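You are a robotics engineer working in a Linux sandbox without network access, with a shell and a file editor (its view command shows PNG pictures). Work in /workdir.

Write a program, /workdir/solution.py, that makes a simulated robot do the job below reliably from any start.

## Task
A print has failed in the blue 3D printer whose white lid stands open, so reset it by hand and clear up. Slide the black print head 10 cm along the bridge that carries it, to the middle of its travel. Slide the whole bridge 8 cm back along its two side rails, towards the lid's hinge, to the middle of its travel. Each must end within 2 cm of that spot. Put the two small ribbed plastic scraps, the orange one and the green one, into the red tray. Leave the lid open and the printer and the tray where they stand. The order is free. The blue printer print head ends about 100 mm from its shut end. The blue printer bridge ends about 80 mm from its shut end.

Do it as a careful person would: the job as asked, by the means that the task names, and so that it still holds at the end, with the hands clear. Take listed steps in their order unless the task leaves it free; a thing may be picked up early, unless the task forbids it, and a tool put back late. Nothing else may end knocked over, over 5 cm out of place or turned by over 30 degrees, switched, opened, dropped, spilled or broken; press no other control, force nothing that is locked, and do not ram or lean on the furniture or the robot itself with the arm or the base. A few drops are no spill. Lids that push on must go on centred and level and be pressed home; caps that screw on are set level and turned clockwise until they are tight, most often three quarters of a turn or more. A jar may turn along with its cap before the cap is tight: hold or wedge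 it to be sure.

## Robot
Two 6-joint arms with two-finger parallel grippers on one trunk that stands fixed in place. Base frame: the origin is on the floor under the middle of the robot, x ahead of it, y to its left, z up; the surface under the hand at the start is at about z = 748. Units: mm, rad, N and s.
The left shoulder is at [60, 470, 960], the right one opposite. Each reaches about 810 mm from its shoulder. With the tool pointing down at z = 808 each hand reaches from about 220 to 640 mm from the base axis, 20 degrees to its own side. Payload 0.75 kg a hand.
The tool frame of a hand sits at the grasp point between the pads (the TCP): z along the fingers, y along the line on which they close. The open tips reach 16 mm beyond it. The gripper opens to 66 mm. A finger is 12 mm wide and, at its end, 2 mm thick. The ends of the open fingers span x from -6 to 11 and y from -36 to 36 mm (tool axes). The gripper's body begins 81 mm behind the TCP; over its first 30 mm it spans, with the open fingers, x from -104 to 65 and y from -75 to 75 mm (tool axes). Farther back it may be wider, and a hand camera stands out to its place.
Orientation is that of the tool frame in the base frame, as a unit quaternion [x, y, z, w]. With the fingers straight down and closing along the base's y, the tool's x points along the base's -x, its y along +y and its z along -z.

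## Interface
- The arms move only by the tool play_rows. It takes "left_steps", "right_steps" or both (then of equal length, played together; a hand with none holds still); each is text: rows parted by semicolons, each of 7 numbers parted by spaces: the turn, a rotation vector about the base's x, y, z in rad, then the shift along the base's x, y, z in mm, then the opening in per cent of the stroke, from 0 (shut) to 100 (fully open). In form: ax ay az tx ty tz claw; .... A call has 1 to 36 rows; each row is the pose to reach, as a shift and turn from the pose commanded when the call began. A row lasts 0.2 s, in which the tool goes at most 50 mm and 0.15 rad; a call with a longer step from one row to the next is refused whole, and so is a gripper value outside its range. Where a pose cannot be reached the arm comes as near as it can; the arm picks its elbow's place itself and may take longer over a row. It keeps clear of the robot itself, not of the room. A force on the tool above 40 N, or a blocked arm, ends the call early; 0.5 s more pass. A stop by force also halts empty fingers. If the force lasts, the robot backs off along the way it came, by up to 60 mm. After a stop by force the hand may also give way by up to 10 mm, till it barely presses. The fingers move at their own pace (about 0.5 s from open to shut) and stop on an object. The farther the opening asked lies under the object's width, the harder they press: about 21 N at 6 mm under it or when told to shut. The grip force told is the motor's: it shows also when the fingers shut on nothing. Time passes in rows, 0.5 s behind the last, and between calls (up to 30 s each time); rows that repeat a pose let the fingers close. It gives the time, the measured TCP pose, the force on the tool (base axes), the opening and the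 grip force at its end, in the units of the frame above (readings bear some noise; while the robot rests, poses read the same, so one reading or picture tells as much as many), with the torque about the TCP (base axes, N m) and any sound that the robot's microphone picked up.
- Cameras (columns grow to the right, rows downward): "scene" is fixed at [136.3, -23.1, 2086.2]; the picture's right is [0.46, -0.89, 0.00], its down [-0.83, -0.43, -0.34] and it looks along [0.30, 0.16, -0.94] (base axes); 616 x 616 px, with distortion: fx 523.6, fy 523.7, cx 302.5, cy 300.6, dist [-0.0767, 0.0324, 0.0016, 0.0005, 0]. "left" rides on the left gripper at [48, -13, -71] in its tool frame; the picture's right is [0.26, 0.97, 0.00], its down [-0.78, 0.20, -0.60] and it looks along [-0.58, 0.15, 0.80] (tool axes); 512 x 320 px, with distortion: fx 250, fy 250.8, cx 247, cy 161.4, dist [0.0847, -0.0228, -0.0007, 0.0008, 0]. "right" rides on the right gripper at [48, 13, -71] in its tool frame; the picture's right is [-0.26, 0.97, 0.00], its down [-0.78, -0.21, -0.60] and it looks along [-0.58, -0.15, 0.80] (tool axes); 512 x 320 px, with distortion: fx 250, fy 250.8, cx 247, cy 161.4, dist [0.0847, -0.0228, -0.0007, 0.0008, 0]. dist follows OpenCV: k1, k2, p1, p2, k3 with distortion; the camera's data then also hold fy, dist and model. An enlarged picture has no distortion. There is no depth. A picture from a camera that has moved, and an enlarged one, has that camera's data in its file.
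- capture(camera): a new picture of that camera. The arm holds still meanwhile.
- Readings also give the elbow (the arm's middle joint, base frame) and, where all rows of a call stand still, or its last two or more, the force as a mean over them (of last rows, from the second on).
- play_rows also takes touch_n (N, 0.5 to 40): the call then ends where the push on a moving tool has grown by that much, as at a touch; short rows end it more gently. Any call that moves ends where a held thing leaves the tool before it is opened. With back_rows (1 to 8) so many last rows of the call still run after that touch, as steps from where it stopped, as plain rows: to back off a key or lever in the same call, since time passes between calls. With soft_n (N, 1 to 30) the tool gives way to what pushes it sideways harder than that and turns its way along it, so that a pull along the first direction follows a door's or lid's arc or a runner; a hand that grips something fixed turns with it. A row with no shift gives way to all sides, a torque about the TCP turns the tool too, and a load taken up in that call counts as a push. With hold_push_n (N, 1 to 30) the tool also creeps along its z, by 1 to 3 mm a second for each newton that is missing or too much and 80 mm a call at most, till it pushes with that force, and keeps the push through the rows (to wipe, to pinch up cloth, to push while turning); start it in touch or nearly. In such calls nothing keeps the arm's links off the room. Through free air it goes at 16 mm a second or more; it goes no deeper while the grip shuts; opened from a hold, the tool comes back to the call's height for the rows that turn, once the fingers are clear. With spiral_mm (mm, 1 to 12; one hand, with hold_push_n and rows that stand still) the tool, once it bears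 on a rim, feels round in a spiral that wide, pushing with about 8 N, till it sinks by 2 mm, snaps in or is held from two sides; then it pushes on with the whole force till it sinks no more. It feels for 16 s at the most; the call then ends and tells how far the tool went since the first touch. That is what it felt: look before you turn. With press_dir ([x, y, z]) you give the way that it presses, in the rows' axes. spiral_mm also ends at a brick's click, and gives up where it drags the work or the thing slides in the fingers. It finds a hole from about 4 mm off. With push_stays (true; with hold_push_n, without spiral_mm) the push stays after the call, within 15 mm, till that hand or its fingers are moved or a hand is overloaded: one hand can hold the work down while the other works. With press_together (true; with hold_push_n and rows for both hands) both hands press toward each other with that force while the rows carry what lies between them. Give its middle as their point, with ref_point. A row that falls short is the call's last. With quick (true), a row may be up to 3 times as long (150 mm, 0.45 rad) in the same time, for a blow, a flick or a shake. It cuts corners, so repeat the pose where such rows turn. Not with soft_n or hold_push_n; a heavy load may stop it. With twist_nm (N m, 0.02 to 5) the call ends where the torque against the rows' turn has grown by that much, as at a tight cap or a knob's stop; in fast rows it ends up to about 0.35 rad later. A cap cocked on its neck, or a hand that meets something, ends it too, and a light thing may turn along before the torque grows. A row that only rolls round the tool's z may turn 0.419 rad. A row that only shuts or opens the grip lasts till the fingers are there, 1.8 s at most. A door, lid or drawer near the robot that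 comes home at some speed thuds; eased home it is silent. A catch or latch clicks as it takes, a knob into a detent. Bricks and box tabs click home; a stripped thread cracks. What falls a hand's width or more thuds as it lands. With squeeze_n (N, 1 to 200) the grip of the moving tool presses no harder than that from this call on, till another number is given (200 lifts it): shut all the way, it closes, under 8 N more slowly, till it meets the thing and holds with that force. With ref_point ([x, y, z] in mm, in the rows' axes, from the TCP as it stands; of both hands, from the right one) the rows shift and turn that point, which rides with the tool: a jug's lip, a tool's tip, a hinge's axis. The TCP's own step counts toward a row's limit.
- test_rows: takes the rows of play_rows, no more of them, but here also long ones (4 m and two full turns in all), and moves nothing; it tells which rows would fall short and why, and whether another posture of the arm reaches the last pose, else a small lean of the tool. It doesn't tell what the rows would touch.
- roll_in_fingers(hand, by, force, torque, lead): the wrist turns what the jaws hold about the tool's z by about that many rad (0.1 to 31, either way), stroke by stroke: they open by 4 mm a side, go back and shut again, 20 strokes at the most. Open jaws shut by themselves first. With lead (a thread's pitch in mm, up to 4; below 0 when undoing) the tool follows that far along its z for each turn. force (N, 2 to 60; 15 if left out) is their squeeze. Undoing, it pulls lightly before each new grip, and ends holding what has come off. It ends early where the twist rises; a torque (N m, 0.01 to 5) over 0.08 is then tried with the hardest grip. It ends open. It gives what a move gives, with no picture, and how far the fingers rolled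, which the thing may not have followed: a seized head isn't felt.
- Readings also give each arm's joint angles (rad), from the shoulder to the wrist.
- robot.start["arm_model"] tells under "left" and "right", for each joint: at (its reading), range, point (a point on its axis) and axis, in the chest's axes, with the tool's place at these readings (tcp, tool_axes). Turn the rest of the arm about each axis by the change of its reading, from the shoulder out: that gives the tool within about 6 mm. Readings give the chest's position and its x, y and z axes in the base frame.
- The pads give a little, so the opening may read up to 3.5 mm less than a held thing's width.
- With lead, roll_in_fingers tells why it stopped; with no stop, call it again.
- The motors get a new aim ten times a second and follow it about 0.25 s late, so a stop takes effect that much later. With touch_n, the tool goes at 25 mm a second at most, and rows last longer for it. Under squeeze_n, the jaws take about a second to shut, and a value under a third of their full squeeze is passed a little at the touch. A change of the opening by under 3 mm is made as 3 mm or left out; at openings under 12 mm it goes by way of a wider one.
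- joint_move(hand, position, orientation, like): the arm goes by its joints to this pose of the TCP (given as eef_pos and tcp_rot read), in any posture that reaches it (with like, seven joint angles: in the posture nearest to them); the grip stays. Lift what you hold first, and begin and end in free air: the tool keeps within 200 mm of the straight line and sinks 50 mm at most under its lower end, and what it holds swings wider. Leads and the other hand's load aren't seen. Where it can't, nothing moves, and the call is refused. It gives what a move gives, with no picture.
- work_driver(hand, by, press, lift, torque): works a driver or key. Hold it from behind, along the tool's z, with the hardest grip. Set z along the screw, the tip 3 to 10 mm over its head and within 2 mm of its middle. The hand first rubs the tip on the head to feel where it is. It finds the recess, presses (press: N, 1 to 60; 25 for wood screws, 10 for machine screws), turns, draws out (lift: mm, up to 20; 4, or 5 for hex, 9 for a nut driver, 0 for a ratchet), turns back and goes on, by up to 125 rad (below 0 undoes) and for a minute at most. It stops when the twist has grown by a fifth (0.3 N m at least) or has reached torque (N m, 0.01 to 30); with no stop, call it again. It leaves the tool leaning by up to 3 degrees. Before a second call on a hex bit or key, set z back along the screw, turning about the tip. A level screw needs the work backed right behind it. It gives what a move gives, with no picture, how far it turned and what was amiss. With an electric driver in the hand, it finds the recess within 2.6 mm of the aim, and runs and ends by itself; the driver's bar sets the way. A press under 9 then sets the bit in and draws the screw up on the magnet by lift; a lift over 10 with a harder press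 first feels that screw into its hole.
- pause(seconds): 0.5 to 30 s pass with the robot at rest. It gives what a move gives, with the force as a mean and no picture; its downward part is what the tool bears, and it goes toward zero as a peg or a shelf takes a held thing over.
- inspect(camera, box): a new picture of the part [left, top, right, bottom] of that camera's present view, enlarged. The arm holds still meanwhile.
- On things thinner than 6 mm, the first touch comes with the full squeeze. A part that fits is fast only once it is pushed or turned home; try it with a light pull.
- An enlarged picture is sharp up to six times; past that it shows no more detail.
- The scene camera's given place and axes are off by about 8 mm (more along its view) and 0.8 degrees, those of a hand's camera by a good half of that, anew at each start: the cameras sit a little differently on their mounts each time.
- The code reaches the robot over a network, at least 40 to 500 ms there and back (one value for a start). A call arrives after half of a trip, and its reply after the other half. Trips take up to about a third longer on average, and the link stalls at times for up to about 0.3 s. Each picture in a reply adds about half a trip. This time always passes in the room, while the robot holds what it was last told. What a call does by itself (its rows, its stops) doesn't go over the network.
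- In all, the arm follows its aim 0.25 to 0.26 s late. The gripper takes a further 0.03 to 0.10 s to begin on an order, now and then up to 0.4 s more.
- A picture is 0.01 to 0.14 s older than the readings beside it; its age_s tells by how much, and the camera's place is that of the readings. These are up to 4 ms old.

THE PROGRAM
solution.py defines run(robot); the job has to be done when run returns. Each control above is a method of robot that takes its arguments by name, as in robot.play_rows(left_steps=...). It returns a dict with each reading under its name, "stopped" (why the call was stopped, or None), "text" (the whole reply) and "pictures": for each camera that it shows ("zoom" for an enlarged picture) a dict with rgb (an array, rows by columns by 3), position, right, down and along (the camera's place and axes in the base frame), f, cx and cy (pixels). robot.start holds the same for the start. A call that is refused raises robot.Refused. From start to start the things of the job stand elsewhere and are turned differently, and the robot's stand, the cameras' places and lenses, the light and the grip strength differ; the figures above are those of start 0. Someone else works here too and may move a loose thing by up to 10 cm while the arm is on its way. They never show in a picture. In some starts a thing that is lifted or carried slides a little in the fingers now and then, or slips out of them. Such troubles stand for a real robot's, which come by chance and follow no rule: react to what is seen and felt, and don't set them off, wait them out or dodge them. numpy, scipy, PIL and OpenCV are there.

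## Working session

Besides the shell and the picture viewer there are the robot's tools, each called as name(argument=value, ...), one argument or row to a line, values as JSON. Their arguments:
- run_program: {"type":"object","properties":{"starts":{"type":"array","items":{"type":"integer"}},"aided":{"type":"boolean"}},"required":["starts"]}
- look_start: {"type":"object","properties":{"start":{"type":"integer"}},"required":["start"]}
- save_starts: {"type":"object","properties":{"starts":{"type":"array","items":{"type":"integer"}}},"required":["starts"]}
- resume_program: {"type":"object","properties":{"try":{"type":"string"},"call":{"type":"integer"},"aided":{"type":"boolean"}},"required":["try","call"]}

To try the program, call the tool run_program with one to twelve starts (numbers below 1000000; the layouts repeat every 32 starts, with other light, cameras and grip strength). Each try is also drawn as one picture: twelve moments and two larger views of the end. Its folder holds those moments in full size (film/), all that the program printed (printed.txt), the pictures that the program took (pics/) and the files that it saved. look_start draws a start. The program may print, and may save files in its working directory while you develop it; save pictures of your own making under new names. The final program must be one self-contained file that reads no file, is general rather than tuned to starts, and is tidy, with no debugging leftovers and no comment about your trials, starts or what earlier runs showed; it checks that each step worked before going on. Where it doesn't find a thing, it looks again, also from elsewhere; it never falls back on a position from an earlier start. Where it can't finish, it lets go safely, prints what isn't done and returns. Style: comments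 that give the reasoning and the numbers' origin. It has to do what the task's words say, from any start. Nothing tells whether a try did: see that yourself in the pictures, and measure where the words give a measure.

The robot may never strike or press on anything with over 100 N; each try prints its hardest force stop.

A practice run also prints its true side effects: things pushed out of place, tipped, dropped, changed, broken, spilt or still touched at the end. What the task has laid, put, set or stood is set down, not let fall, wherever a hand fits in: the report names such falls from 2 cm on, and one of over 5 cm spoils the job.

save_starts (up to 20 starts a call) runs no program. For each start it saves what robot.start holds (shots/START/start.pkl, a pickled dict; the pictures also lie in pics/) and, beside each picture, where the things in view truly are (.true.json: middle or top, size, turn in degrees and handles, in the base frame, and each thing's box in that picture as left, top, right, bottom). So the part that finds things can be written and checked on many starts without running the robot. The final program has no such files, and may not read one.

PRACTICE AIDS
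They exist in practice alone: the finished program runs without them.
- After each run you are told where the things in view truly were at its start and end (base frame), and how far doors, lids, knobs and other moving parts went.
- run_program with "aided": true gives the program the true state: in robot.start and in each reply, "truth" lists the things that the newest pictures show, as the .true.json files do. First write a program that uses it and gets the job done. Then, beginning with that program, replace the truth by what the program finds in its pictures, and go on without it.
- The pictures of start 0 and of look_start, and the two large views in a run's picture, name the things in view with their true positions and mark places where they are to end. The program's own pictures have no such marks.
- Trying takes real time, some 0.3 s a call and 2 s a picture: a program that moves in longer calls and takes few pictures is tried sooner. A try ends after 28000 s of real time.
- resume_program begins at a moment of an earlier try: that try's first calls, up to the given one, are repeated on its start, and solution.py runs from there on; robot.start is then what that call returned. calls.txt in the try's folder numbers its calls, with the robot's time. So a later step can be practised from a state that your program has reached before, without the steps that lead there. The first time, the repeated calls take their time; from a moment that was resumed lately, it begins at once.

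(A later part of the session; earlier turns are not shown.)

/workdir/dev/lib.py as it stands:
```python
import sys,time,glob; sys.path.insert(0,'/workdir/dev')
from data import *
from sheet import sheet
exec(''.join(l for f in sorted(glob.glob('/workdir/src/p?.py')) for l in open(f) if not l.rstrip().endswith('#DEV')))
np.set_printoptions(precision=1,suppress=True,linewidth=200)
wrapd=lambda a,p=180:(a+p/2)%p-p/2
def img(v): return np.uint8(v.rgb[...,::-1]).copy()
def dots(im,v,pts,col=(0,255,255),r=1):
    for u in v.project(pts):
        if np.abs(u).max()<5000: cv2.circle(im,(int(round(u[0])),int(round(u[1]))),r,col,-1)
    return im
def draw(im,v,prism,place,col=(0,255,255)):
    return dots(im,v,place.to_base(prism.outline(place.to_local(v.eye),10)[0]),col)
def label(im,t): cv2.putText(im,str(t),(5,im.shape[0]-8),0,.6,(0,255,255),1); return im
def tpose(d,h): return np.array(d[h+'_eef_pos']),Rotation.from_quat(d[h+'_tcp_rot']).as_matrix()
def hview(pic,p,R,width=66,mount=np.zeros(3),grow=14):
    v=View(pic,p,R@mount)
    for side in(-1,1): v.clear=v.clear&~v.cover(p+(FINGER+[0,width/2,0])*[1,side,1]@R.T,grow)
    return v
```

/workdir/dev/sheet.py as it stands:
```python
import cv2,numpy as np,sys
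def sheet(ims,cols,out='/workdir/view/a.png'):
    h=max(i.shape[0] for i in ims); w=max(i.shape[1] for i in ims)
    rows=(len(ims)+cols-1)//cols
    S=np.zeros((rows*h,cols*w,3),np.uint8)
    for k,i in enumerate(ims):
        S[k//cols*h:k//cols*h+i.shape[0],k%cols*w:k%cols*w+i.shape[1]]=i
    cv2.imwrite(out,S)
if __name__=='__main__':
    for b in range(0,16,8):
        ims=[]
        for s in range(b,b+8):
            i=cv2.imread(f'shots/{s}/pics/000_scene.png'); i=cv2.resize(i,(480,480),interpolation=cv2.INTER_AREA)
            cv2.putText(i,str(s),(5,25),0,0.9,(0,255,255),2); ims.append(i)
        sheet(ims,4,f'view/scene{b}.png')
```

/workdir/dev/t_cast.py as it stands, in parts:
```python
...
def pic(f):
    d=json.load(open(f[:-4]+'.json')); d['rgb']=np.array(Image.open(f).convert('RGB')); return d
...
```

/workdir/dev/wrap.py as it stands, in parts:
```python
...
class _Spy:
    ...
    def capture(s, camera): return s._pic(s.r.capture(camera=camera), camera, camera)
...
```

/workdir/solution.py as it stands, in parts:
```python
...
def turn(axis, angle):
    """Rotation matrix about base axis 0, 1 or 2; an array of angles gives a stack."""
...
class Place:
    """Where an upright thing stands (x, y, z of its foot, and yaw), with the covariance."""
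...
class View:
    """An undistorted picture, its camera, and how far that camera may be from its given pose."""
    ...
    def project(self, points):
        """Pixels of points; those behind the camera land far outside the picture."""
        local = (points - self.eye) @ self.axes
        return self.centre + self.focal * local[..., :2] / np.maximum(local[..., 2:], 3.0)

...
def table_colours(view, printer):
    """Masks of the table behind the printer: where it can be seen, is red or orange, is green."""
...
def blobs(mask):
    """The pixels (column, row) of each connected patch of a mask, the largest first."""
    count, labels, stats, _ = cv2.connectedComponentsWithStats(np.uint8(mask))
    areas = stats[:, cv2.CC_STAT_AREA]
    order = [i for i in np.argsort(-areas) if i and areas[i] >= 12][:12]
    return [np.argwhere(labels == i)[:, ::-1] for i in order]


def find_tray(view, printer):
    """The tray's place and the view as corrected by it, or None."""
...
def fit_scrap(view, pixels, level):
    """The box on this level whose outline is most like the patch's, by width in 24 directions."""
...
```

run_program(
  starts=[524,525,526,527,528,529,530,531,532,533,534,535],
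)

```text
start 524: the program ran to its end; ended at 190 s after 131 calls; force stops 0; side effects: none; picture: runs/029_start524/film.png
truly, at the start (base frame, mm): blue printer print head middle [687.0, 555.0, 1080.0], slid to 0.0 (shut 0.0, open 200.0); blue printer bridge middle [558.0, 542.0, 1085.0], slid to 160.0 (shut 0.0, open 165.0); support scrap middle [383.0, 48.0, 761.0], turned 105.0 degrees; reject tray middle [618.0, 104.0, 774.0], turned 98.0 degrees; support scrap middle [452.0, 6.0, 761.0], turned 14.0 degrees; blue printer lid middle [571.0, 246.0, 1272.0], turned to 100.0 degrees (shut 0.0, open 100.0); blue printer lift frame middle [606.0, 391.0, 1083.0], slid to 0.4 (shut 0.0, open 144.0); filament spool middle [400.0, 444.0, 900.0], turned -86.0 degrees; blue printer door middle [530.0, 615.0, 989.0], turned to 0.0 degrees (shut 0.0, open 110.0)
truly, at the end (base frame, mm): blue printer print head middle [596.0, 474.0, 1079.0], slid to 96.1 (shut 0.0, open 200.0); blue printer bridge middle [563.0, 468.0, 1084.0], slid to 85.7 (shut 0.0, open 165.0); support scrap middle [634.0, 119.0, 765.0], turned 93.0 degrees; reject tray middle [621.0, 103.0, 774.0], turned 98.0 degrees; support scrap middle [598.0, 81.0, 765.0], turned -11.0 degrees; filament spool middle [400.0, 444.0, 900.0], turned -86.0 degrees
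truly, parts that move: blue printer print head slides from 0 (shut) to 200 (open) mm: 0 at the start, 0 to 99.4 on the way, 96.1 at the end; blue printer bridge slides from 0 (shut) to 165 (open) mm: 160 at the start, 83.3 to 160.1 on the way, 85.7 at the end; blue printer lid turns from 0 (shut) to 100 (open) degrees: 100 at the start, 100 to 100 on the way, 100 at the end; blue printer lift frame slides from 0 (shut) to 144 (open) mm: 0.4 at the start, 0.4 to 1.5 on the way, 1.5 at the end; blue printer door turns from 0 (shut) to 110 (open) degrees: 0 at the start, 0 to 0 on the way, 0 at the end

start 525: the program ran to its end; ended at 205 s after 147 calls; force stops 0; side effects: none; picture: runs/029_start525/film.png
truly, at the start (base frame, mm): blue printer print head middle [732.0, 526.0, 1081.0], slid to 0.0 (shut 0.0, open 200.0); blue printer bridge middle [603.0, 525.0, 1087.0], slid to 160.0 (shut 0.0, open 165.0); support scrap middle [430.0, 69.0, 763.0], turned 85.0 degrees; reject tray middle [628.0, 52.0, 776.0], turned 177.0 degrees; support scrap middle [541.0, -89.0, 763.0], turned 27.0 degrees; blue printer lid middle [587.0, 230.0, 1274.0], turned to 100.0 degrees (shut 0.0, open 100.0); filament spool middle [436.0, 443.0, 902.0], turned -92.0 degrees; blue printer lift frame middle [636.0, 371.0, 1084.0], slid to 0.4 (shut 0.0, open 144.0); blue printer door middle [582.0, 601.0, 991.0], turned to 0.0 degrees (shut 0.0, open 110.0)
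truly, at the end (base frame, mm): blue printer print head middle [630.0, 448.0, 1080.0], slid to 99.5 (shut 0.0, open 200.0); blue printer bridge middle [600.0, 444.0, 1086.0], slid to 78.8 (shut 0.0, open 165.0); support scrap middle [605.0, 38.0, 767.0], turned 85.0 degrees; reject tray middle [626.0, 55.0, 776.0], turned 176.0 degrees; support scrap middle [573.0, 67.0, 767.0], turned 91.0 degrees; filament spool middle [436.0, 443.0, 902.0], turned -92.0 degrees
truly, parts that move: blue printer print head slides from 0 (shut) to 200 (open) mm: 0 at the start, 0 to 99.5 on the way, 99.5 at the end; blue printer bridge slides from 0 (shut) to 165 (open) mm: 160 at the start, 77.1 to 160 on the way, 78.8 at the end; blue printer lid turns from 0 (shut) to 100 (open) degrees: 100 at the start, 100 to 100 on the way, 100 at the end; blue printer lift frame slides from 0 (shut) to 144 (open) mm: 0.4 at the start, 0.4 to 1.3 on the way, 1.3 at the end; blue printer door turns from 0 (shut) to 110 (open) degrees: 0 at the start, 0 to 0 on the way, 0 at the end

start 526: the program ran to its end; ended at 252 s after 163 calls; force stops 0; side effects: none; picture: runs/029_start526/film.png
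truly, at the start (base frame, mm): blue printer print head middle [653.0, 534.0, 1067.0], slid to 0.0 (shut 0.0, open 200.0); blue printer bridge middle [524.0, 522.0, 1073.0], slid to 160.0 (shut 0.0, open 165.0); support scrap middle [413.0, -62.0, 748.0], turned -87.0 degrees; reject tray middle [530.0, 115.0, 761.0], turned 86.0 degrees; support scrap middle [524.0, -45.0, 748.0], turned 68.0 degrees; blue printer door middle [496.0, 595.0, 976.0], turned to 0.0 degrees (shut 0.0, open 110.0); blue printer power switch middle [379.0, 590.0, 849.0], turned to -12.0 degrees (shut -12.0, open 12.0)
truly, at the end (base frame, mm): blue printer print head middle [559.0, 449.0, 1066.0], slid to 99.2 (shut 0.0, open 200.0); blue printer bridge middle [529.0, 442.0, 1072.0], slid to 80.3 (shut 0.0, open 165.0); support scrap middle [529.0, 65.0, 752.0], turned -117.0 degrees; reject tray middle [531.0, 108.0, 761.0], turned 87.0 degrees; support scrap middle [484.0, 108.0, 752.0], turned 30.0 degrees; filament spool middle [366.0, 425.0, 887.0], turned -87.0 degrees
truly, parts that move: blue printer print head slides from 0 (shut) to 200 (open) mm: 0 at the start, 0 to 99.2 on the way, 99.2 at the end; blue printer bridge slides from 0 (shut) to 165 (open) mm: 160 at the start, 74.3 to 160 on the way, 80.3 at the end; blue printer door turns from 0 (shut) to 110 (open) degrees: 0 at the start, 0 to 0 on the way, 0 at the end; blue printer power switch turns from -12 (shut) to 12 (open) degrees: -12 at the start, -12 to -12 on the way, -12 at the end; blue printer lid turns from 0 (shut) to 100 (open) degrees: 100 at the start, 100 to 100 on the way, 100 at the end; blue printer lift frame slides from 0 (shut) to 144 (open) mm: 0.4 at the start, 0.4 to 1.4 on the way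, 1.4 at the end
Setback: the tray or the green scrap is not to be found

start 527: the program ran to its end; ended at 224 s after 153 calls; force stops 0; side effects: none; picture: runs/029_start527/film.png
truly, at the start (base frame, mm): blue printer print head middle [697.0, 241.0, 1067.0], slid to 0.0 (shut 0.0, open 200.0); blue printer bridge middle [568.0, 246.0, 1073.0], slid to 160.0 (shut 0.0, open 165.0); support scrap middle [371.0, -44.0, 749.0], turned -22.0 degrees; reject tray middle [592.0, -213.0, 761.0], turned -165.0 degrees; support scrap middle [450.0, -209.0, 749.0], turned -140.0 degrees
truly, at the end (base frame, mm): blue printer print head middle [592.0, 166.0, 1066.0], slid to 98.8 (shut 0.0, open 200.0); blue printer bridge middle [561.0, 164.0, 1071.0], slid to 77.7 (shut 0.0, open 165.0); support scrap middle [607.0, -197.0, 753.0], turned -64.0 degrees; reject tray middle [597.0, -211.0, 761.0], turned -165.0 degrees; support scrap middle [560.0, -231.0, 753.0], turned -163.0 degrees; filament spool middle [398.0, 172.0, 887.0], turned -95.0 degrees
truly, parts that move: blue printer print head slides from 0 (shut) to 200 (open) mm: 0 at the start, 0 to 100.3 on the way, 98.8 at the end; blue printer bridge slides from 0 (shut) to 165 (open) mm: 160 at the start, 77.7 to 160 on the way, 77.7 at the end; blue printer lid turns from 0 (shut) to 100 (open) degrees: 100 at the start, 100 to 100 on the way, 100 at the end; blue printer lift frame slides from 0 (shut) to 144 (open) mm: 0.4 at the start, 0.4 to 1.7 on the way, 1.7 at the end; blue printer door turns from 0 (shut) to 110 (open) degrees: 0 at the start, 0 to 0 on the way, 0 at the end; blue printer power switch turns from -12 (shut) to 12 (open) degrees: -12 at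 the start, -12 to -12 on the way, -12 at the end
Setback: the scrap is not in the fingers

start 528: the program ran to its end; ended at 196 s after 130 calls; force stops 1, the hardest at 40 N; side effects: support scrap was let fall 3 cm into its place; picture: runs/029_start528/film.png
truly, at the start (base frame, mm): blue printer print head middle [683.0, 326.0, 1070.0], slid to 0.0 (shut 0.0, open 200.0); blue printer bridge middle [554.0, 328.0, 1075.0], slid to 160.0 (shut 0.0, open 165.0); support scrap middle [450.0, -180.0, 752.0], turned -12.0 degrees; reject tray middle [661.0, -141.0, 764.0], turned -73.0 degrees; support scrap middle [513.0, -216.0, 752.0], turned -151.0 degrees
truly, at the end (base frame, mm): blue printer print head middle [582.0, 254.0, 1068.0], slid to 97.0 (shut 0.0, open 200.0); blue printer bridge middle [550.0, 251.0, 1074.0], slid to 82.2 (shut 0.0, open 165.0); support scrap middle [668.0, -156.0, 756.0], turned 24.0 degrees; reject tray middle [661.0, -141.0, 764.0], turned -73.0 degrees; support scrap middle [639.0, -99.0, 756.0], turned -158.0 degrees; filament spool middle [385.0, 250.0, 890.0], turned -93.0 degrees
truly, parts that move: blue printer print head slides from 0 (shut) to 200 (open) mm: 0 at the start, 0 to 97 on the way, 97 at the end; blue printer bridge slides from 0 (shut) to 165 (open) mm: 160 at the start, 79.7 to 160 on the way, 82.2 at the end; blue printer lid turns from 0 (shut) to 100 (open) degrees: 100 at the start, 100 to 100 on the way, 100 at the end; blue printer lift frame slides from 0 (shut) to 144 (open) mm: 0.4 at the start, 0.4 to 1.5 on the way, 1.5 at the end; blue printer door turns from 0 (shut) to 110 (open) degrees: 0 at the start, 0 to 0 on the way, 0 at the end
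Setback: stopped in row 3 (left hand): the force on the tool passed its limit at 40 N (the readings are from after the stop); the commanded pose is now the measured one

start 529: the program ran to its end; ended at 182 s after 123 calls; force stops 0; side effects: none; picture: runs/029_start529/film.png
truly, at the start (base frame, mm): blue printer print head middle [671.0, 499.0, 1069.0], slid to 0.0 (shut 0.0, open 200.0); blue printer bridge middle [542.0, 492.0, 1075.0], slid to 160.0 (shut 0.0, open 165.0); support scrap middle [304.0, 69.0, 751.0], turned 21.0 degrees; reject tray middle [550.0, 62.0, 763.0], turned -179.0 degrees; support scrap middle [444.0, -178.0, 751.0], turned 9.0 degrees
truly, at the end (base frame, mm): blue printer print head middle [581.0, 419.0, 1068.0], slid to 91.3 (shut 0.0, open 200.0); blue printer bridge middle [544.0, 413.0, 1074.0], slid to 81.4 (shut 0.0, open 165.0); support scrap middle [534.0, 62.0, 755.0], turned -7.0 degrees; reject tray middle [550.0, 62.0, 763.0], turned -179.0 degrees; support scrap middle [485.0, 50.0, 764.0], turned -67.0 degrees; filament spool middle [380.0, 402.0, 889.0], turned -89.0 degrees
truly, parts that move: blue printer print head slides from 0 (shut) to 200 (open) mm: 0 at the start, 0 to 91.3 on the way, 91.3 at the end; blue printer bridge slides from 0 (shut) to 165 (open) mm: 160 at the start, 77.3 to 160 on the way, 81.4 at the end; blue printer lid turns from 0 (shut) to 100 (open) degrees: 100 at the start, 100 to 100 on the way, 100 at the end; blue printer lift frame slides from 0 (shut) to 144 (open) mm: 0.4 at the start, 0.4 to 1.5 on the way, 1.5 at the end; blue printer door turns from 0 (shut) to 110 (open) degrees: 0 at the start, 0 to 0 on the way, 0 at the end

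start 530: the program ran to its end; ended at 198 s after 123 calls; force stops 0; side effects: none; picture: runs/029_start530/film.png
truly, at the start (base frame, mm): blue printer print head middle [647.0, 530.0, 1084.0], slid to 0.0 (shut 0.0, open 200.0); blue printer bridge middle [519.0, 514.0, 1090.0], slid to 160.0 (shut 0.0, open 165.0); support scrap middle [357.0, 183.0, 766.0], turned -109.0 degrees; reject tray middle [564.0, 19.0, 778.0], turned -14.0 degrees; support scrap middle [456.0, -150.0, 766.0], turned 177.0 degrees; blue printer door middle [489.0, 587.0, 993.0], turned to 0.0 degrees (shut 0.0, open 110.0); blue printer power switch middle [372.0, 578.0, 866.0], turned to -12.0 degrees (shut -12.0, open 12.0)
truly, at the end (base frame, mm): blue printer print head middle [556.0, 449.0, 1083.0], slid to 97.6 (shut 0.0, open 200.0); blue printer bridge middle [525.0, 441.0, 1088.0], slid to 86.7 (shut 0.0, open 165.0); support scrap middle [534.0, -13.0, 770.0], turned -128.0 degrees; reject tray middle [564.0, 19.0, 778.0], turned -14.0 degrees; support scrap middle [540.0, 42.0, 770.0], turned 118.0 degrees; filament spool middle [363.0, 413.0, 904.0], turned -85.0 degrees
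truly, parts that move: blue printer print head slides from 0 (shut) to 200 (open) mm: 0 at the start, 0 to 97.6 on the way, 97.6 at the end; blue printer bridge slides from 0 (shut) to 165 (open) mm: 160 at the start, 81.2 to 160 on the way, 86.7 at the end; blue printer door turns from 0 (shut) to 110 (open) degrees: 0 at the start, 0 to 0 on the way, 0 at the end; blue printer power switch turns from -12 (shut) to 12 (open) degrees: -12 at the start, -12 to -12 on the way, -12 at the end; blue printer lid turns from 0 (shut) to 100 (open) degrees: 100 at the start, 100 to 100 on the way, 100 at the end; blue printer lift frame slides from 0 (shut) to 144 (open) mm: 0.4 at the start, 0.4 to 1.6 on the way, 1.6 at the end

start 531: the program ran to its end; ended at 185 s after 136 calls; force stops 0; side effects: none; picture: runs/029_start531/film.png
truly, at the start (base frame, mm): blue printer print head middle [680.0, 476.0, 1069.0], slid to 0.0 (shut 0.0, open 200.0); blue printer bridge middle [551.0, 479.0, 1075.0], slid to 160.0 (shut 0.0, open 165.0); support scrap middle [408.0, -5.0, 752.0], turned 122.0 degrees; reject tray middle [558.0, -69.0, 764.0], turned -97.0 degrees; support scrap middle [376.0, -68.0, 752.0], turned -170.0 degrees; blue printer lid middle [526.0, 185.0, 1262.0], turned to 100.0 degrees (shut 0.0, open 100.0); filament spool middle [382.0, 403.0, 890.0], turned -94.0 degrees; blue printer lift frame middle [580.0, 324.0, 1072.0], slid to 0.4 (shut 0.0, open 144.0); blue printer door middle [533.0, 556.0, 979.0], turned to 0.0 degrees (shut 0.0, open 110.0)
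truly, at the end (base frame, mm): blue printer print head middle [579.0, 405.0, 1068.0], slid to 96.7 (shut 0.0, open 200.0); blue printer bridge middle [546.0, 403.0, 1073.0], slid to 83.0 (shut 0.0, open 165.0); support scrap middle [567.0, -77.0, 756.0], turned 138.0 degrees; reject tray middle [558.0, -68.0, 764.0], turned -97.0 degrees; support scrap middle [543.0, -117.0, 756.0], turned 170.0 degrees; filament spool middle [382.0, 403.0, 890.0], turned -94.0 degrees
truly, parts that move: blue printer print head slides from 0 (shut) to 200 (open) mm: 0 at the start, 0 to 96.7 on the way, 96.7 at the end; blue printer bridge slides from 0 (shut) to 165 (open) mm: 160 at the start, 76.1 to 160 on the way, 83 at the end; blue printer lid turns from 0 (shut) to 100 (open) degrees: 100 at the start, 100 to 100 on the way, 100 at the end; blue printer lift frame slides from 0 (shut) to 144 (open) mm: 0.4 at the start, 0.4 to 2 on the way, 2 at the end; blue printer door turns from 0 (shut) to 110 (open) degrees: 0 at the start, 0 to 0 on the way, 0 at the end

start 532: the program ran to its end; ended at 226 s after 131 calls; force stops 0; side effects: none; picture: runs/029_start532/film.png
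truly, at the start (base frame, mm): blue printer print head middle [668.0, 468.0, 1082.0], slid to 0.0 (shut 0.0, open 200.0); blue printer bridge middle [539.0, 471.0, 1087.0], slid to 160.0 (shut 0.0, open 165.0); support scrap middle [450.0, 130.0, 764.0], turned 7.0 degrees; reject tray middle [568.0, -15.0, 776.0], turned -6.0 degrees; support scrap middle [348.0, -13.0, 764.0], turned 165.0 degrees
truly, at the end (base frame, mm): blue printer print head middle [572.0, 398.0, 1080.0], slid to 91.8 (shut 0.0, open 200.0); blue printer bridge middle [534.0, 395.0, 1086.0], slid to 84.0 (shut 0.0, open 165.0); support scrap middle [547.0, -52.0, 768.0], turned 66.0 degrees; reject tray middle [570.0, -13.0, 776.0], turned -6.0 degrees; support scrap middle [570.0, -9.0, 768.0], turned 141.0 degrees; filament spool middle [370.0, 393.0, 902.0], turned -93.0 degrees
truly, parts that move: blue printer print head slides from 0 (shut) to 200 (open) mm: 0 at the start, 0 to 91.8 on the way, 91.8 at the end; blue printer bridge slides from 0 (shut) to 165 (open) mm: 160 at the start, 81.1 to 160 on the way, 84 at the end; blue printer lid turns from 0 (shut) to 100 (open) degrees: 100 at the start, 100 to 100 on the way, 100 at the end; blue printer door turns from 0 (shut) to 110 (open) degrees: 0 at the start, 0 to 0 on the way, 0 at the end; blue printer lift frame slides from 0 (shut) to 144 (open) mm: 0.4 at the start, 0.4 to 1.6 on the way, 1.6 at the end; blue printer power switch turns from -12 (shut) to 12 (open) degrees: -12 at the start, -12 to -12 on the way, -12 at the end

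start 533: the program ran to its end; ended at 216 s after 133 calls; force stops 0; side effects: none; picture: runs/029_start533/film.png
truly, at the start (base frame, mm): blue printer print head middle [659.0, 217.0, 1074.0], slid to 0.0 (shut 0.0, open 200.0); blue printer bridge middle [530.0, 225.0, 1080.0], slid to 160.0 (shut 0.0, open 165.0); support scrap middle [300.0, -345.0, 756.0], turned -150.0 degrees; reject tray middle [569.0, -209.0, 769.0], turned 18.0 degrees; support scrap middle [367.0, -263.0, 756.0], turned 155.0 degrees; blue printer door middle [514.0, 302.0, 984.0], turned to 0.0 degrees (shut 0.0, open 110.0); blue printer power switch middle [397.0, 315.0, 856.0], turned to -12.0 degrees (shut -12.0, open 12.0); filament spool middle [359.0, 154.0, 895.0], turned -96.0 degrees
truly, at the end (base frame, mm): blue printer print head middle [554.0, 146.0, 1073.0], slid to 97.6 (shut 0.0, open 200.0); blue printer bridge middle [522.0, 144.0, 1079.0], slid to 79.4 (shut 0.0, open 165.0); support scrap middle [580.0, -196.0, 760.0], turned -162.0 degrees; reject tray middle [570.0, -208.0, 769.0], turned 18.0 degrees; support scrap middle [538.0, -222.0, 760.0], turned 99.0 degrees; filament spool middle [359.0, 154.0, 895.0], turned -96.0 degrees; blue printer door middle [514.0, 302.0, 984.0], turned to 0.0 degrees (shut 0.0, open 110.0)
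truly, parts that move: blue printer print head slides from 0 (shut) to 200 (open) mm: 0 at the start, 0 to 100.5 on the way, 97.6 at the end; blue printer bridge slides from 0 (shut) to 165 (open) mm: 160 at the start, 79.4 to 160 on the way, 79.4 at the end; blue printer door turns from 0 (shut) to 110 (open) degrees: 0 at the start, 0 to 0 on the way, 0 at the end; blue printer power switch turns from -12 (shut) to 12 (open) degrees: -12 at the start, -12 to -12 on the way, -12 at the end; blue printer lid turns from 0 (shut) to 100 (open) degrees: 100 at the start, 100 to 100 on the way, 100 at the end; blue printer lift frame slides from 0 (shut) to 144 (open) mm: 0.4 at the start, 0.4 to 2 on the way, 2 at the end

start 534: the program ran to its end; ended at 201 s after 132 calls; force stops 0; side effects: none; picture: runs/029_start534/film.png
truly, at the start (base frame, mm): blue printer print head middle [662.0, 313.0, 1074.0], slid to 0.0 (shut 0.0, open 200.0); blue printer bridge middle [534.0, 303.0, 1079.0], slid to 160.0 (shut 0.0, open 165.0); support scrap middle [482.0, -100.0, 755.0], turned 53.0 degrees; reject tray middle [623.0, -170.0, 768.0], turned -11.0 degrees; support scrap middle [454.0, -158.0, 755.0], turned 172.0 degrees
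truly, at the end (base frame, mm): blue printer print head middle [569.0, 230.0, 1072.0], slid to 96.6 (shut 0.0, open 200.0); blue printer bridge middle [537.0, 224.0, 1078.0], slid to 80.7 (shut 0.0, open 165.0); support scrap middle [612.0, -164.0, 759.0], turned 10.0 degrees; reject tray middle [617.0, -175.0, 768.0], turned -9.0 degrees; support scrap middle [559.0, -182.0, 759.0], turned 169.0 degrees; filament spool middle [373.0, 209.0, 894.0], turned -88.0 degrees; blue printer door middle [507.0, 377.0, 983.0], turned to 0.0 degrees (shut 0.0, open 110.0)
truly, parts that move: blue printer print head slides from 0 (shut) to 200 (open) mm: 0 at the start, 0 to 97.6 on the way, 96.6 at the end; blue printer bridge slides from 0 (shut) to 165 (open) mm: 160 at the start, 80.7 to 160 on the way, 80.7 at the end; blue printer door turns from 0 (shut) to 110 (open) degrees: 0 at the start, 0 to 0 on the way, 0 at the end; blue printer lift frame slides from 0 (shut) to 144 (open) mm: 0.4 at the start, 0.4 to 1.7 on the way, 1.7 at the end; blue printer lid turns from 0 (shut) to 100 (open) degrees: 100 at the start, 100 to 100 on the way, 100 at the end; blue printer power switch turns from -12 (shut) to 12 (open) degrees: -12 at the start, -12 to -12 on the way, -12 at the end

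start 535: the program ran to its end; ended at 205 s after 123 calls; force stops 0; side effects: none; picture: runs/029_start535/film.png
truly, at the start (base frame, mm): blue printer print head middle [670.0, 580.0, 1067.0], slid to 0.0 (shut 0.0, open 200.0); blue printer bridge middle [541.0, 571.0, 1073.0], slid to 160.0 (shut 0.0, open 165.0); support scrap middle [397.0, -8.0, 750.0], turned -17.0 degrees; reject tray middle [599.0, 68.0, 762.0], turned -152.0 degrees; support scrap middle [444.0, 172.0, 750.0], turned 34.0 degrees; blue printer power switch middle [398.0, 643.0, 849.0], turned to -12.0 degrees (shut -12.0, open 12.0); blue printer door middle [516.0, 645.0, 977.0], turned to 0.0 degrees (shut 0.0, open 110.0)
truly, at the end (base frame, mm): blue printer print head middle [578.0, 498.0, 1066.0], slid to 95.1 (shut 0.0, open 200.0); blue printer bridge middle [544.0, 492.0, 1071.0], slid to 81.3 (shut 0.0, open 165.0); support scrap middle [594.0, 39.0, 754.0], turned 8.0 degrees; reject tray middle [630.0, 73.0, 762.0], turned -150.0 degrees; support scrap middle [599.0, 66.0, 757.0], turned -2.0 degrees; filament spool middle [380.0, 479.0, 888.0], turned -88.0 degrees
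truly, parts that move: blue printer print head slides from 0 (shut) to 200 (open) mm: 0 at the start, 0 to 95.1 on the way, 95.1 at the end; blue printer bridge slides from 0 (shut) to 165 (open) mm: 160 at the start, 74.2 to 160 on the way, 81.3 at the end; blue printer power switch turns from -12 (shut) to 12 (open) degrees: -12 at the start, -12 to -12 on the way, -12 at the end; blue printer door turns from 0 (shut) to 110 (open) degrees: 0 at the start, 0 to 0 on the way, 0 at the end; blue printer lid turns from 0 (shut) to 100 (open) degrees: 99.7 at the start, 99.7 to 99.8 on the way, 99.8 at the end; blue printer lift frame slides from 0 (shut) to 144 (open) mm: 0.6 at the start, 0.6 to 2.1 on the way, 2.1 at the end
```

```bash
cd /workdir && cp solution.py dev/final_029.py && cp -r src dev/src_029; for s in 535 528 526; do ls runs/029_start$s/pics/*.png | sed 's/.*\///; s/.png//' | tr '\n' ' '; echo; done; cat > dev/pics.py <<'E'
import sys,glob,cv2; sys.path.insert(0,'/workdir/dev')
from sheet import sheet
run,lo,hi=sys.argv[1],int(sys.argv[2]),int(sys.argv[3]); ims=[]
for f in sorted(glob.glob(f'/workdir/runs/{run}/pics/*.png')):
    n=f.split('/')[-1][:-4]
    if lo<=int(n[:3])<=hi:
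        i=cv2.imread(f)
        if i.shape[0]>320: i=cv2.resize(i,(320,320),interpolation=cv2.INTER_AREA)
        cv2.putText(i,n,(5,310),0,.6,(0,255,255),1); ims.append(i)
sheet(ims[:12],3,sys.argv[4] if len(sys.argv)>4 else '/workdir/view/a.png')
E
python dev/pics.py 029_start535 66 999
```

```text
000_left 000_right 000_scene 002_left 005_left 028_left 030_left 044_left 047_left 057_left 061_left 074_left 076_zoom 077_zoom 081_left 084_left 086_left 097_zoom 113_zoom 114_zoom 119_left 121_left 123_left 132_zoom 149_zoom 150_zoom 
000_left 000_right 000_scene 002_left 005_left 027_left 029_left 042_left 046_left 058_left 061_left 074_left 076_zoom 077_zoom 080_right 082_right 085_right 097_zoom 120_zoom 121_zoom 125_right 127_right 129_right 131_right 143_zoom 157_zoom 158_zoom 
000_left 000_right 000_scene 002_left 005_left 029_left 031_left 045_left 049_left 059_left 063_left 074_left 077_zoom 078_zoom 081_right 083_right 085_right 097_zoom 114_zoom 115_zoom 118_right 120_right 122_right 124_right 136_zoom 154_zoom 156_left 159_left 162_right 165_right 168_left 171_left 174_right 177_zoom 179_left 181_left 185_right 187_right 191_left 193_left 195_zoom 
```

View /workdir/view/a.png

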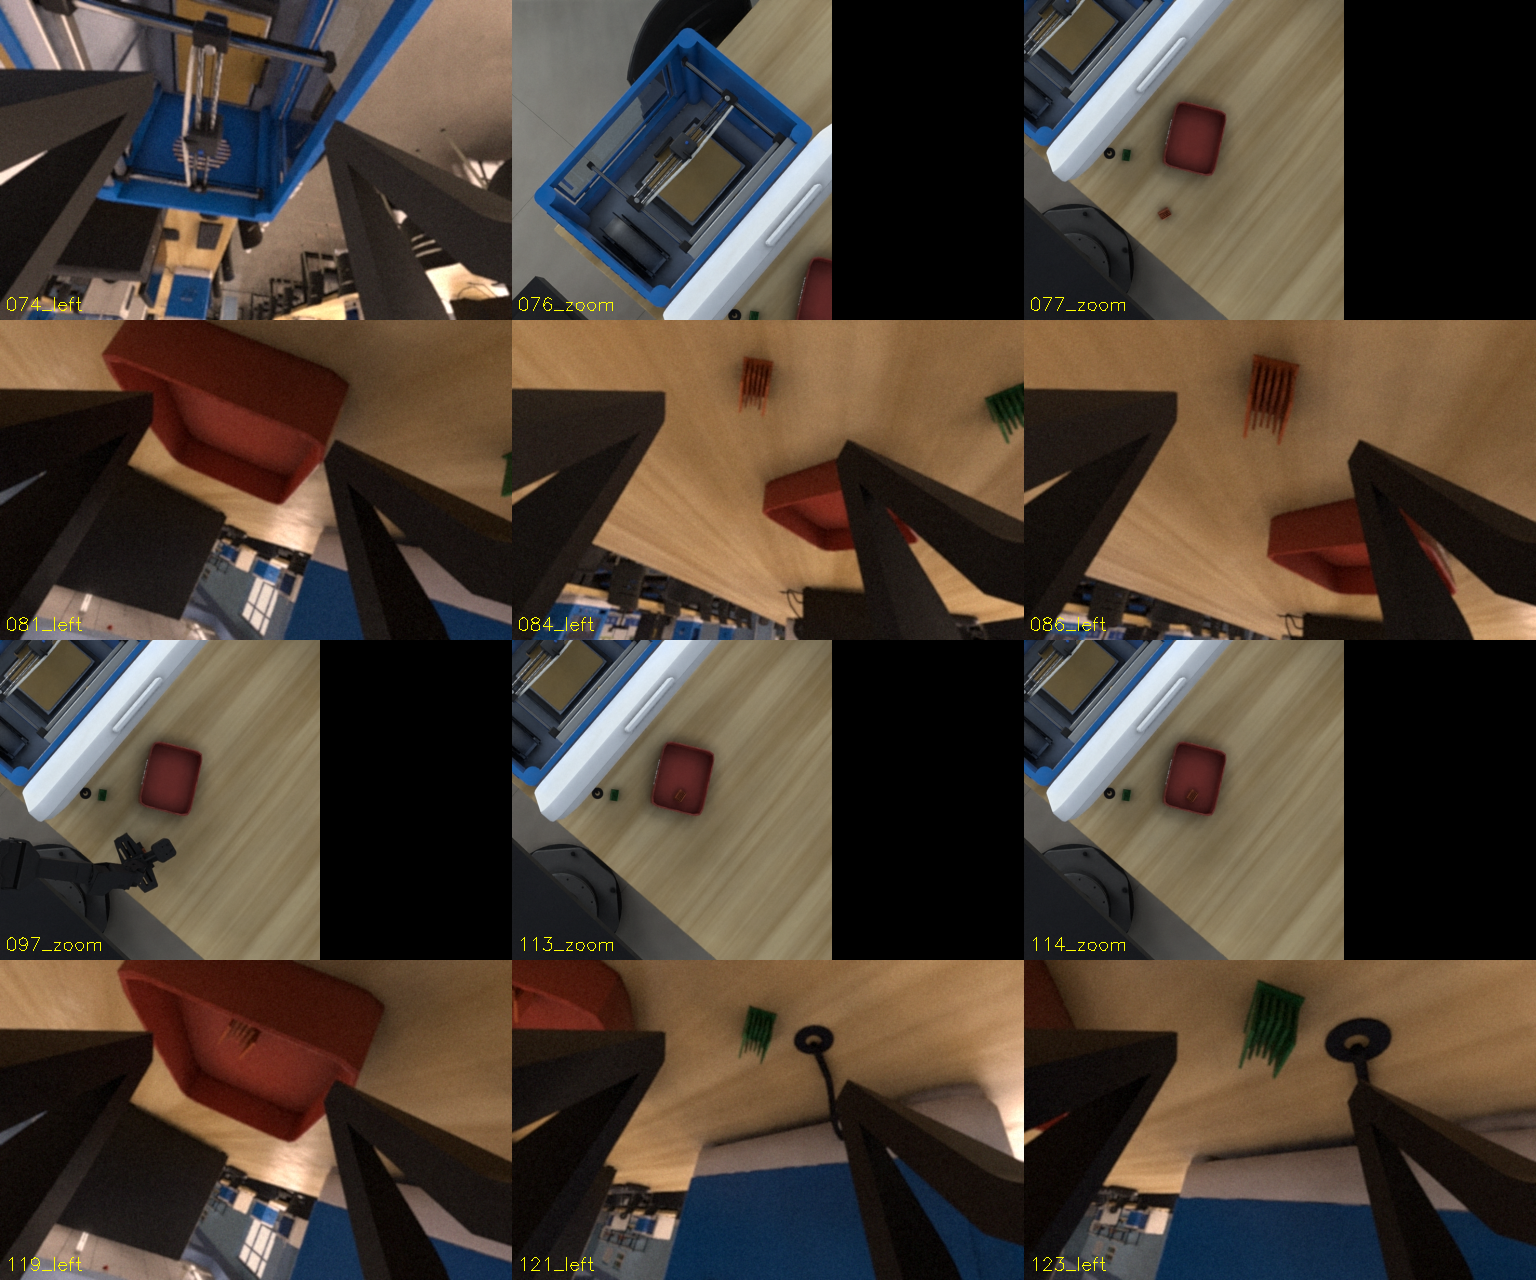

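```bash
cd /workdir && tail -32 runs/029_start535/calls.txt | awk '{printf "%s:%s:%s ", $1,$2,substr($4,1,4)}'; ls runs/029_start535/film; python - <<'E'
import sys,glob,cv2; sys.path.insert(0,'/workdir/dev')
from sheet import sheet
ims=[]
for f in ['029_start535/pics/132_zoom','029_start535/pics/149_zoom','029_start526/pics/136_zoom','029_start526/pics/154_zoom','029_start526/pics/195_zoom','029_start528/pics/157_zoom']:
    i=cv2.resize(cv2.imread(f'runs/{f}.png'),(448,448),interpolation=cv2.INTER_AREA); cv2.putText(i,f[9:],(5,440),0,.6,(0,255,255),1); ims.append(i)
sheet(ims,3)
E
```

```text
92:152.3:insp 93:157.7:play 94:160.8:play 95:162.5:play 96:162.8:capt 97:165.5:play 98:165.8:capt 99:168.3:play 100:168.6:capt 101:170.7:play 102:171.9:play 103:173.1:play 104:174.3:play 105:175.6:play 106:176.6:play 107:178.0:play 108:178.3:insp 109:180.4:play 110:185.0:play 111:186.3:play 112:187.5:play 113:188.8:play 114:190.2:play 115:191.2:play 116:192.6:play 117:194.2:play 118:195.5:play 119:196.9:play 120:200.8:play 121:204.0:play 122:204.3:insp 123:205.1:insp 00_0s.png
01_17s.png
02_28s.png
03_48s.png
04_63s.png
05_83s.png
06_95s.png
07_119s.png
08_133s.png
09_161s.png
10_180s.png
11_205s.png
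```

View /workdir/view/a.png

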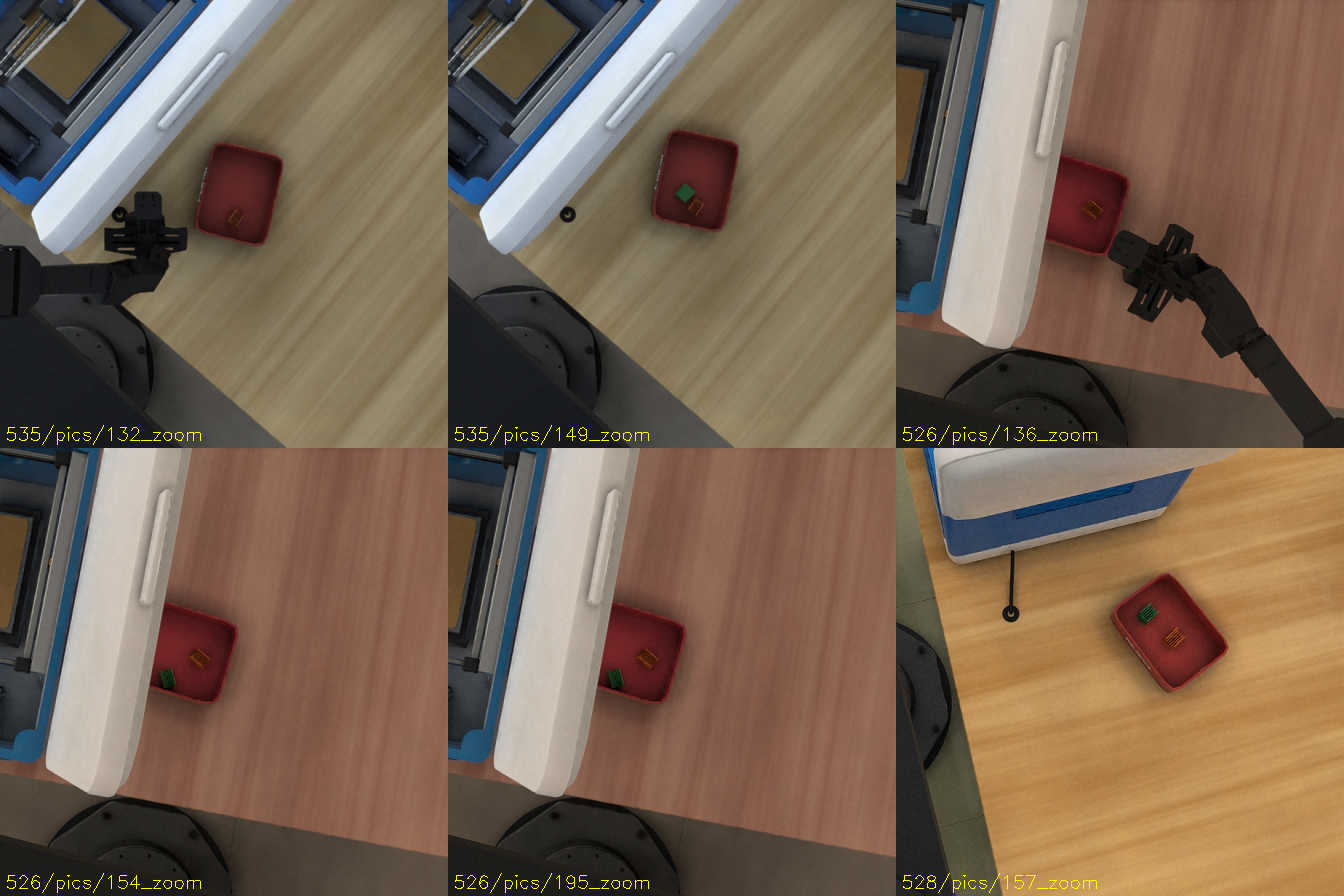

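```bash
cd /workdir && cat > dev/probe.py <<'E'
def run(robot):
    s = robot.start
    print({k: v for k, v in s.items() if k.split('_', 1)[-1] in ('eef_pos', 'tcp_rot', 'force', 'grip_width', 'joint angles') or k == 'stopped'})
    robot.capture(camera='left')
    robot.capture(camera='right')
E
cp dev/probe.py solution.py; cd dev; python - <<'E'
from t_cast import *
yaw=np.radians(3); R=turn(2,yaw); c=np.array([524,522,0])-R@[6,87,0]
P=Place([c[0],c[1],741,yaw])
for n in('154_zoom','177_zoom','195_zoom'):
    v=View(pic(f'/workdir/runs/029_start526/pics/{n}.png')); T,v=find_tray(v,P)
    seen,red,green=table_colours(v,P)
    m=cv2.morphologyEx(np.uint8(green), cv2.MORPH_CLOSE, np.ones((3, 3))); m=cv2.morphologyEx(m, cv2.MORPH_OPEN, np.ones((3, 3)))
    print(n,T.pose,green.sum(),[(len(b),fit_scrap(v,b,745).foot,round(fit_scrap(v,b,745).scale,2),round(fit_scrap(v,b,745).misfit,3)) for b in blobs(m)])
im=img(v); im2=im.copy(); im2[~seen]//=3; im2[m>0]=(0,255,255)
u=np.int32(v.project(np.array([484,108,752.]))); cr=lambda i:cv2.resize(i[u[1]-50:u[1]+50,u[0]-50:u[0]+50],(320,320))
sheet([cr(im),cr(im2)]+[cv2.imread(f'/workdir/runs/029_start526/pics/{n}.png') for n in('156_left','159_left')],2)
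E
```

```text
154_zoom [530.9  78.6 739.    1.5] 356 [(354, array([483.8,  78.5, 745. ]), np.float64(0.78), np.float64(0.049))]
177_zoom [530.8  78.5 739.1   1.5] 357 [(355, array([483.7,  78.7, 745. ]), np.float64(0.78), np.float64(0.043))]
195_zoom [530.8  78.5 739.1   1.5] 353 [(352, array([483.7,  78.7, 745. ]), np.float64(0.78), np.float64(0.042))]
```

View /workdir/view/a.png

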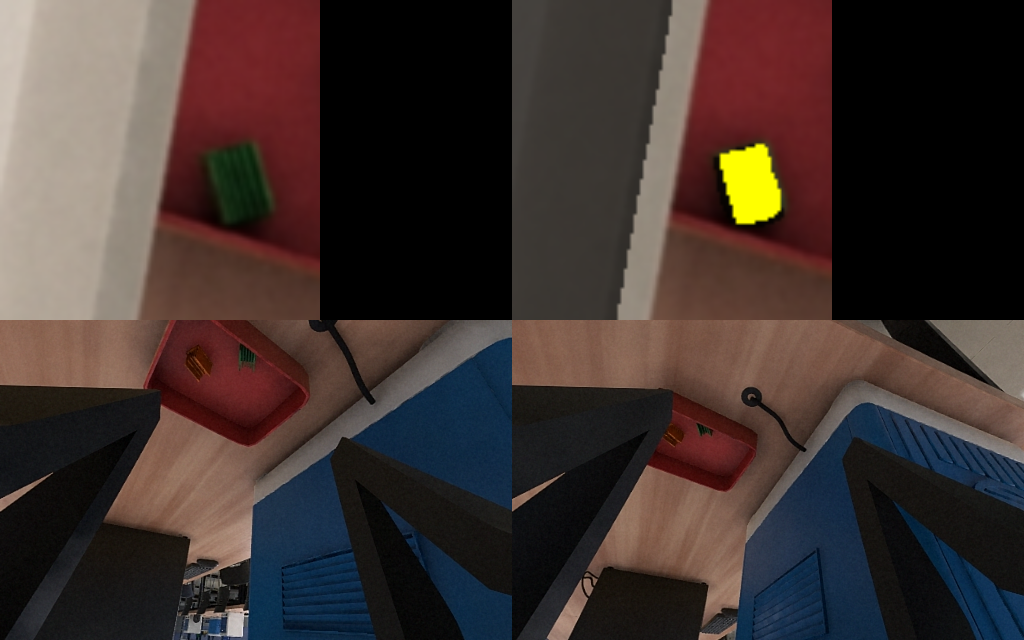

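resume_program(
  try="029_start535",
  call=109,
)

```text
start 535: the program ran to its end; ended at 182 s after 2 calls; force stops 0; side effects: scrap2 is still touched; picture: runs/030_start535/film.png
truly, at the start (base frame, mm): blue printer print head middle [670.0, 580.0, 1067.0], slid to 0.0 (shut 0.0, open 200.0); blue printer bridge middle [541.0, 571.0, 1073.0], slid to 160.0 (shut 0.0, open 165.0); support scrap middle [397.0, -8.0, 750.0], turned -17.0 degrees; reject tray middle [599.0, 68.0, 762.0], turned -152.0 degrees; support scrap middle [444.0, 172.0, 750.0], turned 34.0 degrees; blue printer power switch middle [398.0, 643.0, 849.0], turned to -12.0 degrees (shut -12.0, open 12.0); blue printer door middle [516.0, 645.0, 977.0], turned to 0.0 degrees (shut 0.0, open 110.0)
truly, at the end (base frame, mm): blue printer print head middle [578.0, 498.0, 1066.0], slid to 95.1 (shut 0.0, open 200.0); blue printer bridge middle [544.0, 492.0, 1071.0], slid to 81.3 (shut 0.0, open 165.0); support scrap middle [562.0, 42.0, 754.0], turned 7.0 degrees; reject tray middle [599.0, 68.0, 762.0], turned -152.0 degrees; support scrap middle [440.0, 175.0, 792.0], turned 41.0 degrees; printer mains cord middle [430.0, 264.0, 760.0]; filament spool middle [380.0, 479.0, 888.0], turned -88.0 degrees; blue printer middle [538.0, 483.0, 922.0], turned -178.0 degrees; build plate middle [583.0, 501.0, 892.0], turned -178.0 degrees; blue printer lift frame middle [585.0, 419.0, 1069.0], slid to 2.1 (shut 0.0, open 144.0)
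truly, parts that move: blue printer print head slides from 0 (shut) to 200 (open) mm: 0 at the start, 0 to 95.1 on the way, 95.1 at the end; blue printer bridge slides from 0 (shut) to 165 (open) mm: 160 at the start, 74.2 to 160 on the way, 81.3 at the end; blue printer power switch turns from -12 (shut) to 12 (open) degrees: -12 at the start, -12 to -12 on the way, -12 at the end; blue printer door turns from 0 (shut) to 110 (open) degrees: 0 at the start, 0 to 0 on the way, 0 at the end; blue printer lid turns from 0 (shut) to 100 (open) degrees: 99.7 at the start, 99.7 to 99.8 on the way, 99.8 at the end; blue printer lift frame slides from 0 (shut) to 144 (open) mm: 0.6 at the start, 0.6 to 2.1 on the way, 2.1 at the end
{'stopped': None, 'left_eef_pos': [448.0, 180.8, 805.3], 'left_tcp_rot': [-0.357, 0.892, 0.11, 0.255], 'left_force': [0.6, 1.1, -8.0], 'left_grip_width': 20.6, 'left_joint angles': [0.862, 0.698, 0.0, 1.504, -0.644, 1.087, 1.972], 'right_eef_pos': [300.4, -469.8, 1157.2], 'right_tcp_rot': [0.001, 1.0, -0.001, -0.005], 'right_force': [0.1, 0.0, 1.0], 'right_grip_width': 65.9, 'right_joint angles': [0.003, -0.335, 0.0, 1.588, -0.002, 1.899, 0.003]}
```

resume_program(
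  try="029_start535",
  call=110,
)

```text
start 535: the program ran to its end; ended at 186 s after 2 calls; force stops 0; side effects: scrap2 is still touched; picture: runs/031_start535/film.png
truly, at the start (base frame, mm): blue printer print head middle [670.0, 580.0, 1067.0], slid to 0.0 (shut 0.0, open 200.0); blue printer bridge middle [541.0, 571.0, 1073.0], slid to 160.0 (shut 0.0, open 165.0); support scrap middle [397.0, -8.0, 750.0], turned -17.0 degrees; reject tray middle [599.0, 68.0, 762.0], turned -152.0 degrees; support scrap middle [444.0, 172.0, 750.0], turned 34.0 degrees; blue printer power switch middle [398.0, 643.0, 849.0], turned to -12.0 degrees (shut -12.0, open 12.0); blue printer door middle [516.0, 645.0, 977.0], turned to 0.0 degrees (shut 0.0, open 110.0)
truly, at the end (base frame, mm): blue printer print head middle [578.0, 498.0, 1066.0], slid to 95.1 (shut 0.0, open 200.0); blue printer bridge middle [544.0, 492.0, 1071.0], slid to 81.3 (shut 0.0, open 165.0); support scrap middle [595.0, 41.0, 754.0], turned 9.0 degrees; reject tray middle [633.0, 69.0, 762.0], turned -150.0 degrees; support scrap middle [600.0, 60.0, 804.0], turned 32.0 degrees; blue printer middle [538.0, 483.0, 922.0], turned -178.0 degrees; blue printer lift frame middle [585.0, 419.0, 1069.0], slid to 2.1 (shut 0.0, open 144.0); build plate middle [583.0, 501.0, 892.0], turned -178.0 degrees
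truly, parts that move: blue printer print head slides from 0 (shut) to 200 (open) mm: 0 at the start, 0 to 95.1 on the way, 95.1 at the end; blue printer bridge slides from 0 (shut) to 165 (open) mm: 160 at the start, 81.3 to 160 on the way, 81.3 at the end; blue printer power switch turns from -12 (shut) to 12 (open) degrees: -12 at the start, -12 to -12 on the way, -12 at the end; blue printer door turns from 0 (shut) to 110 (open) degrees: 0 at the start, 0 to 0 on the way, 0 at the end; blue printer lift frame slides from 0 (shut) to 144 (open) mm: 2.1 at the start, 2.1 to 2.1 on the way, 2.1 at the end
{'stopped': None, 'left_eef_pos': [603.2, 67.2, 816.4], 'left_tcp_rot': [-0.306, 0.864, -0.076, 0.392], 'left_force': [-13.1, 13.3, 4.7], 'left_grip_width': 20.6, 'left_joint angles': [0.817, 1.11, 0.0, 0.757, -0.848, 0.93, 1.904], 'right_eef_pos': [300.4, -469.8, 1157.2], 'right_tcp_rot': [0.001, 1.0, -0.001, -0.005], 'right_force': [0.1, 0.0, 1.1], 'right_grip_width': 65.9, 'right_joint angles': [0.003, -0.335, 0.0, 1.588, -0.002, 1.899, 0.003]}
```

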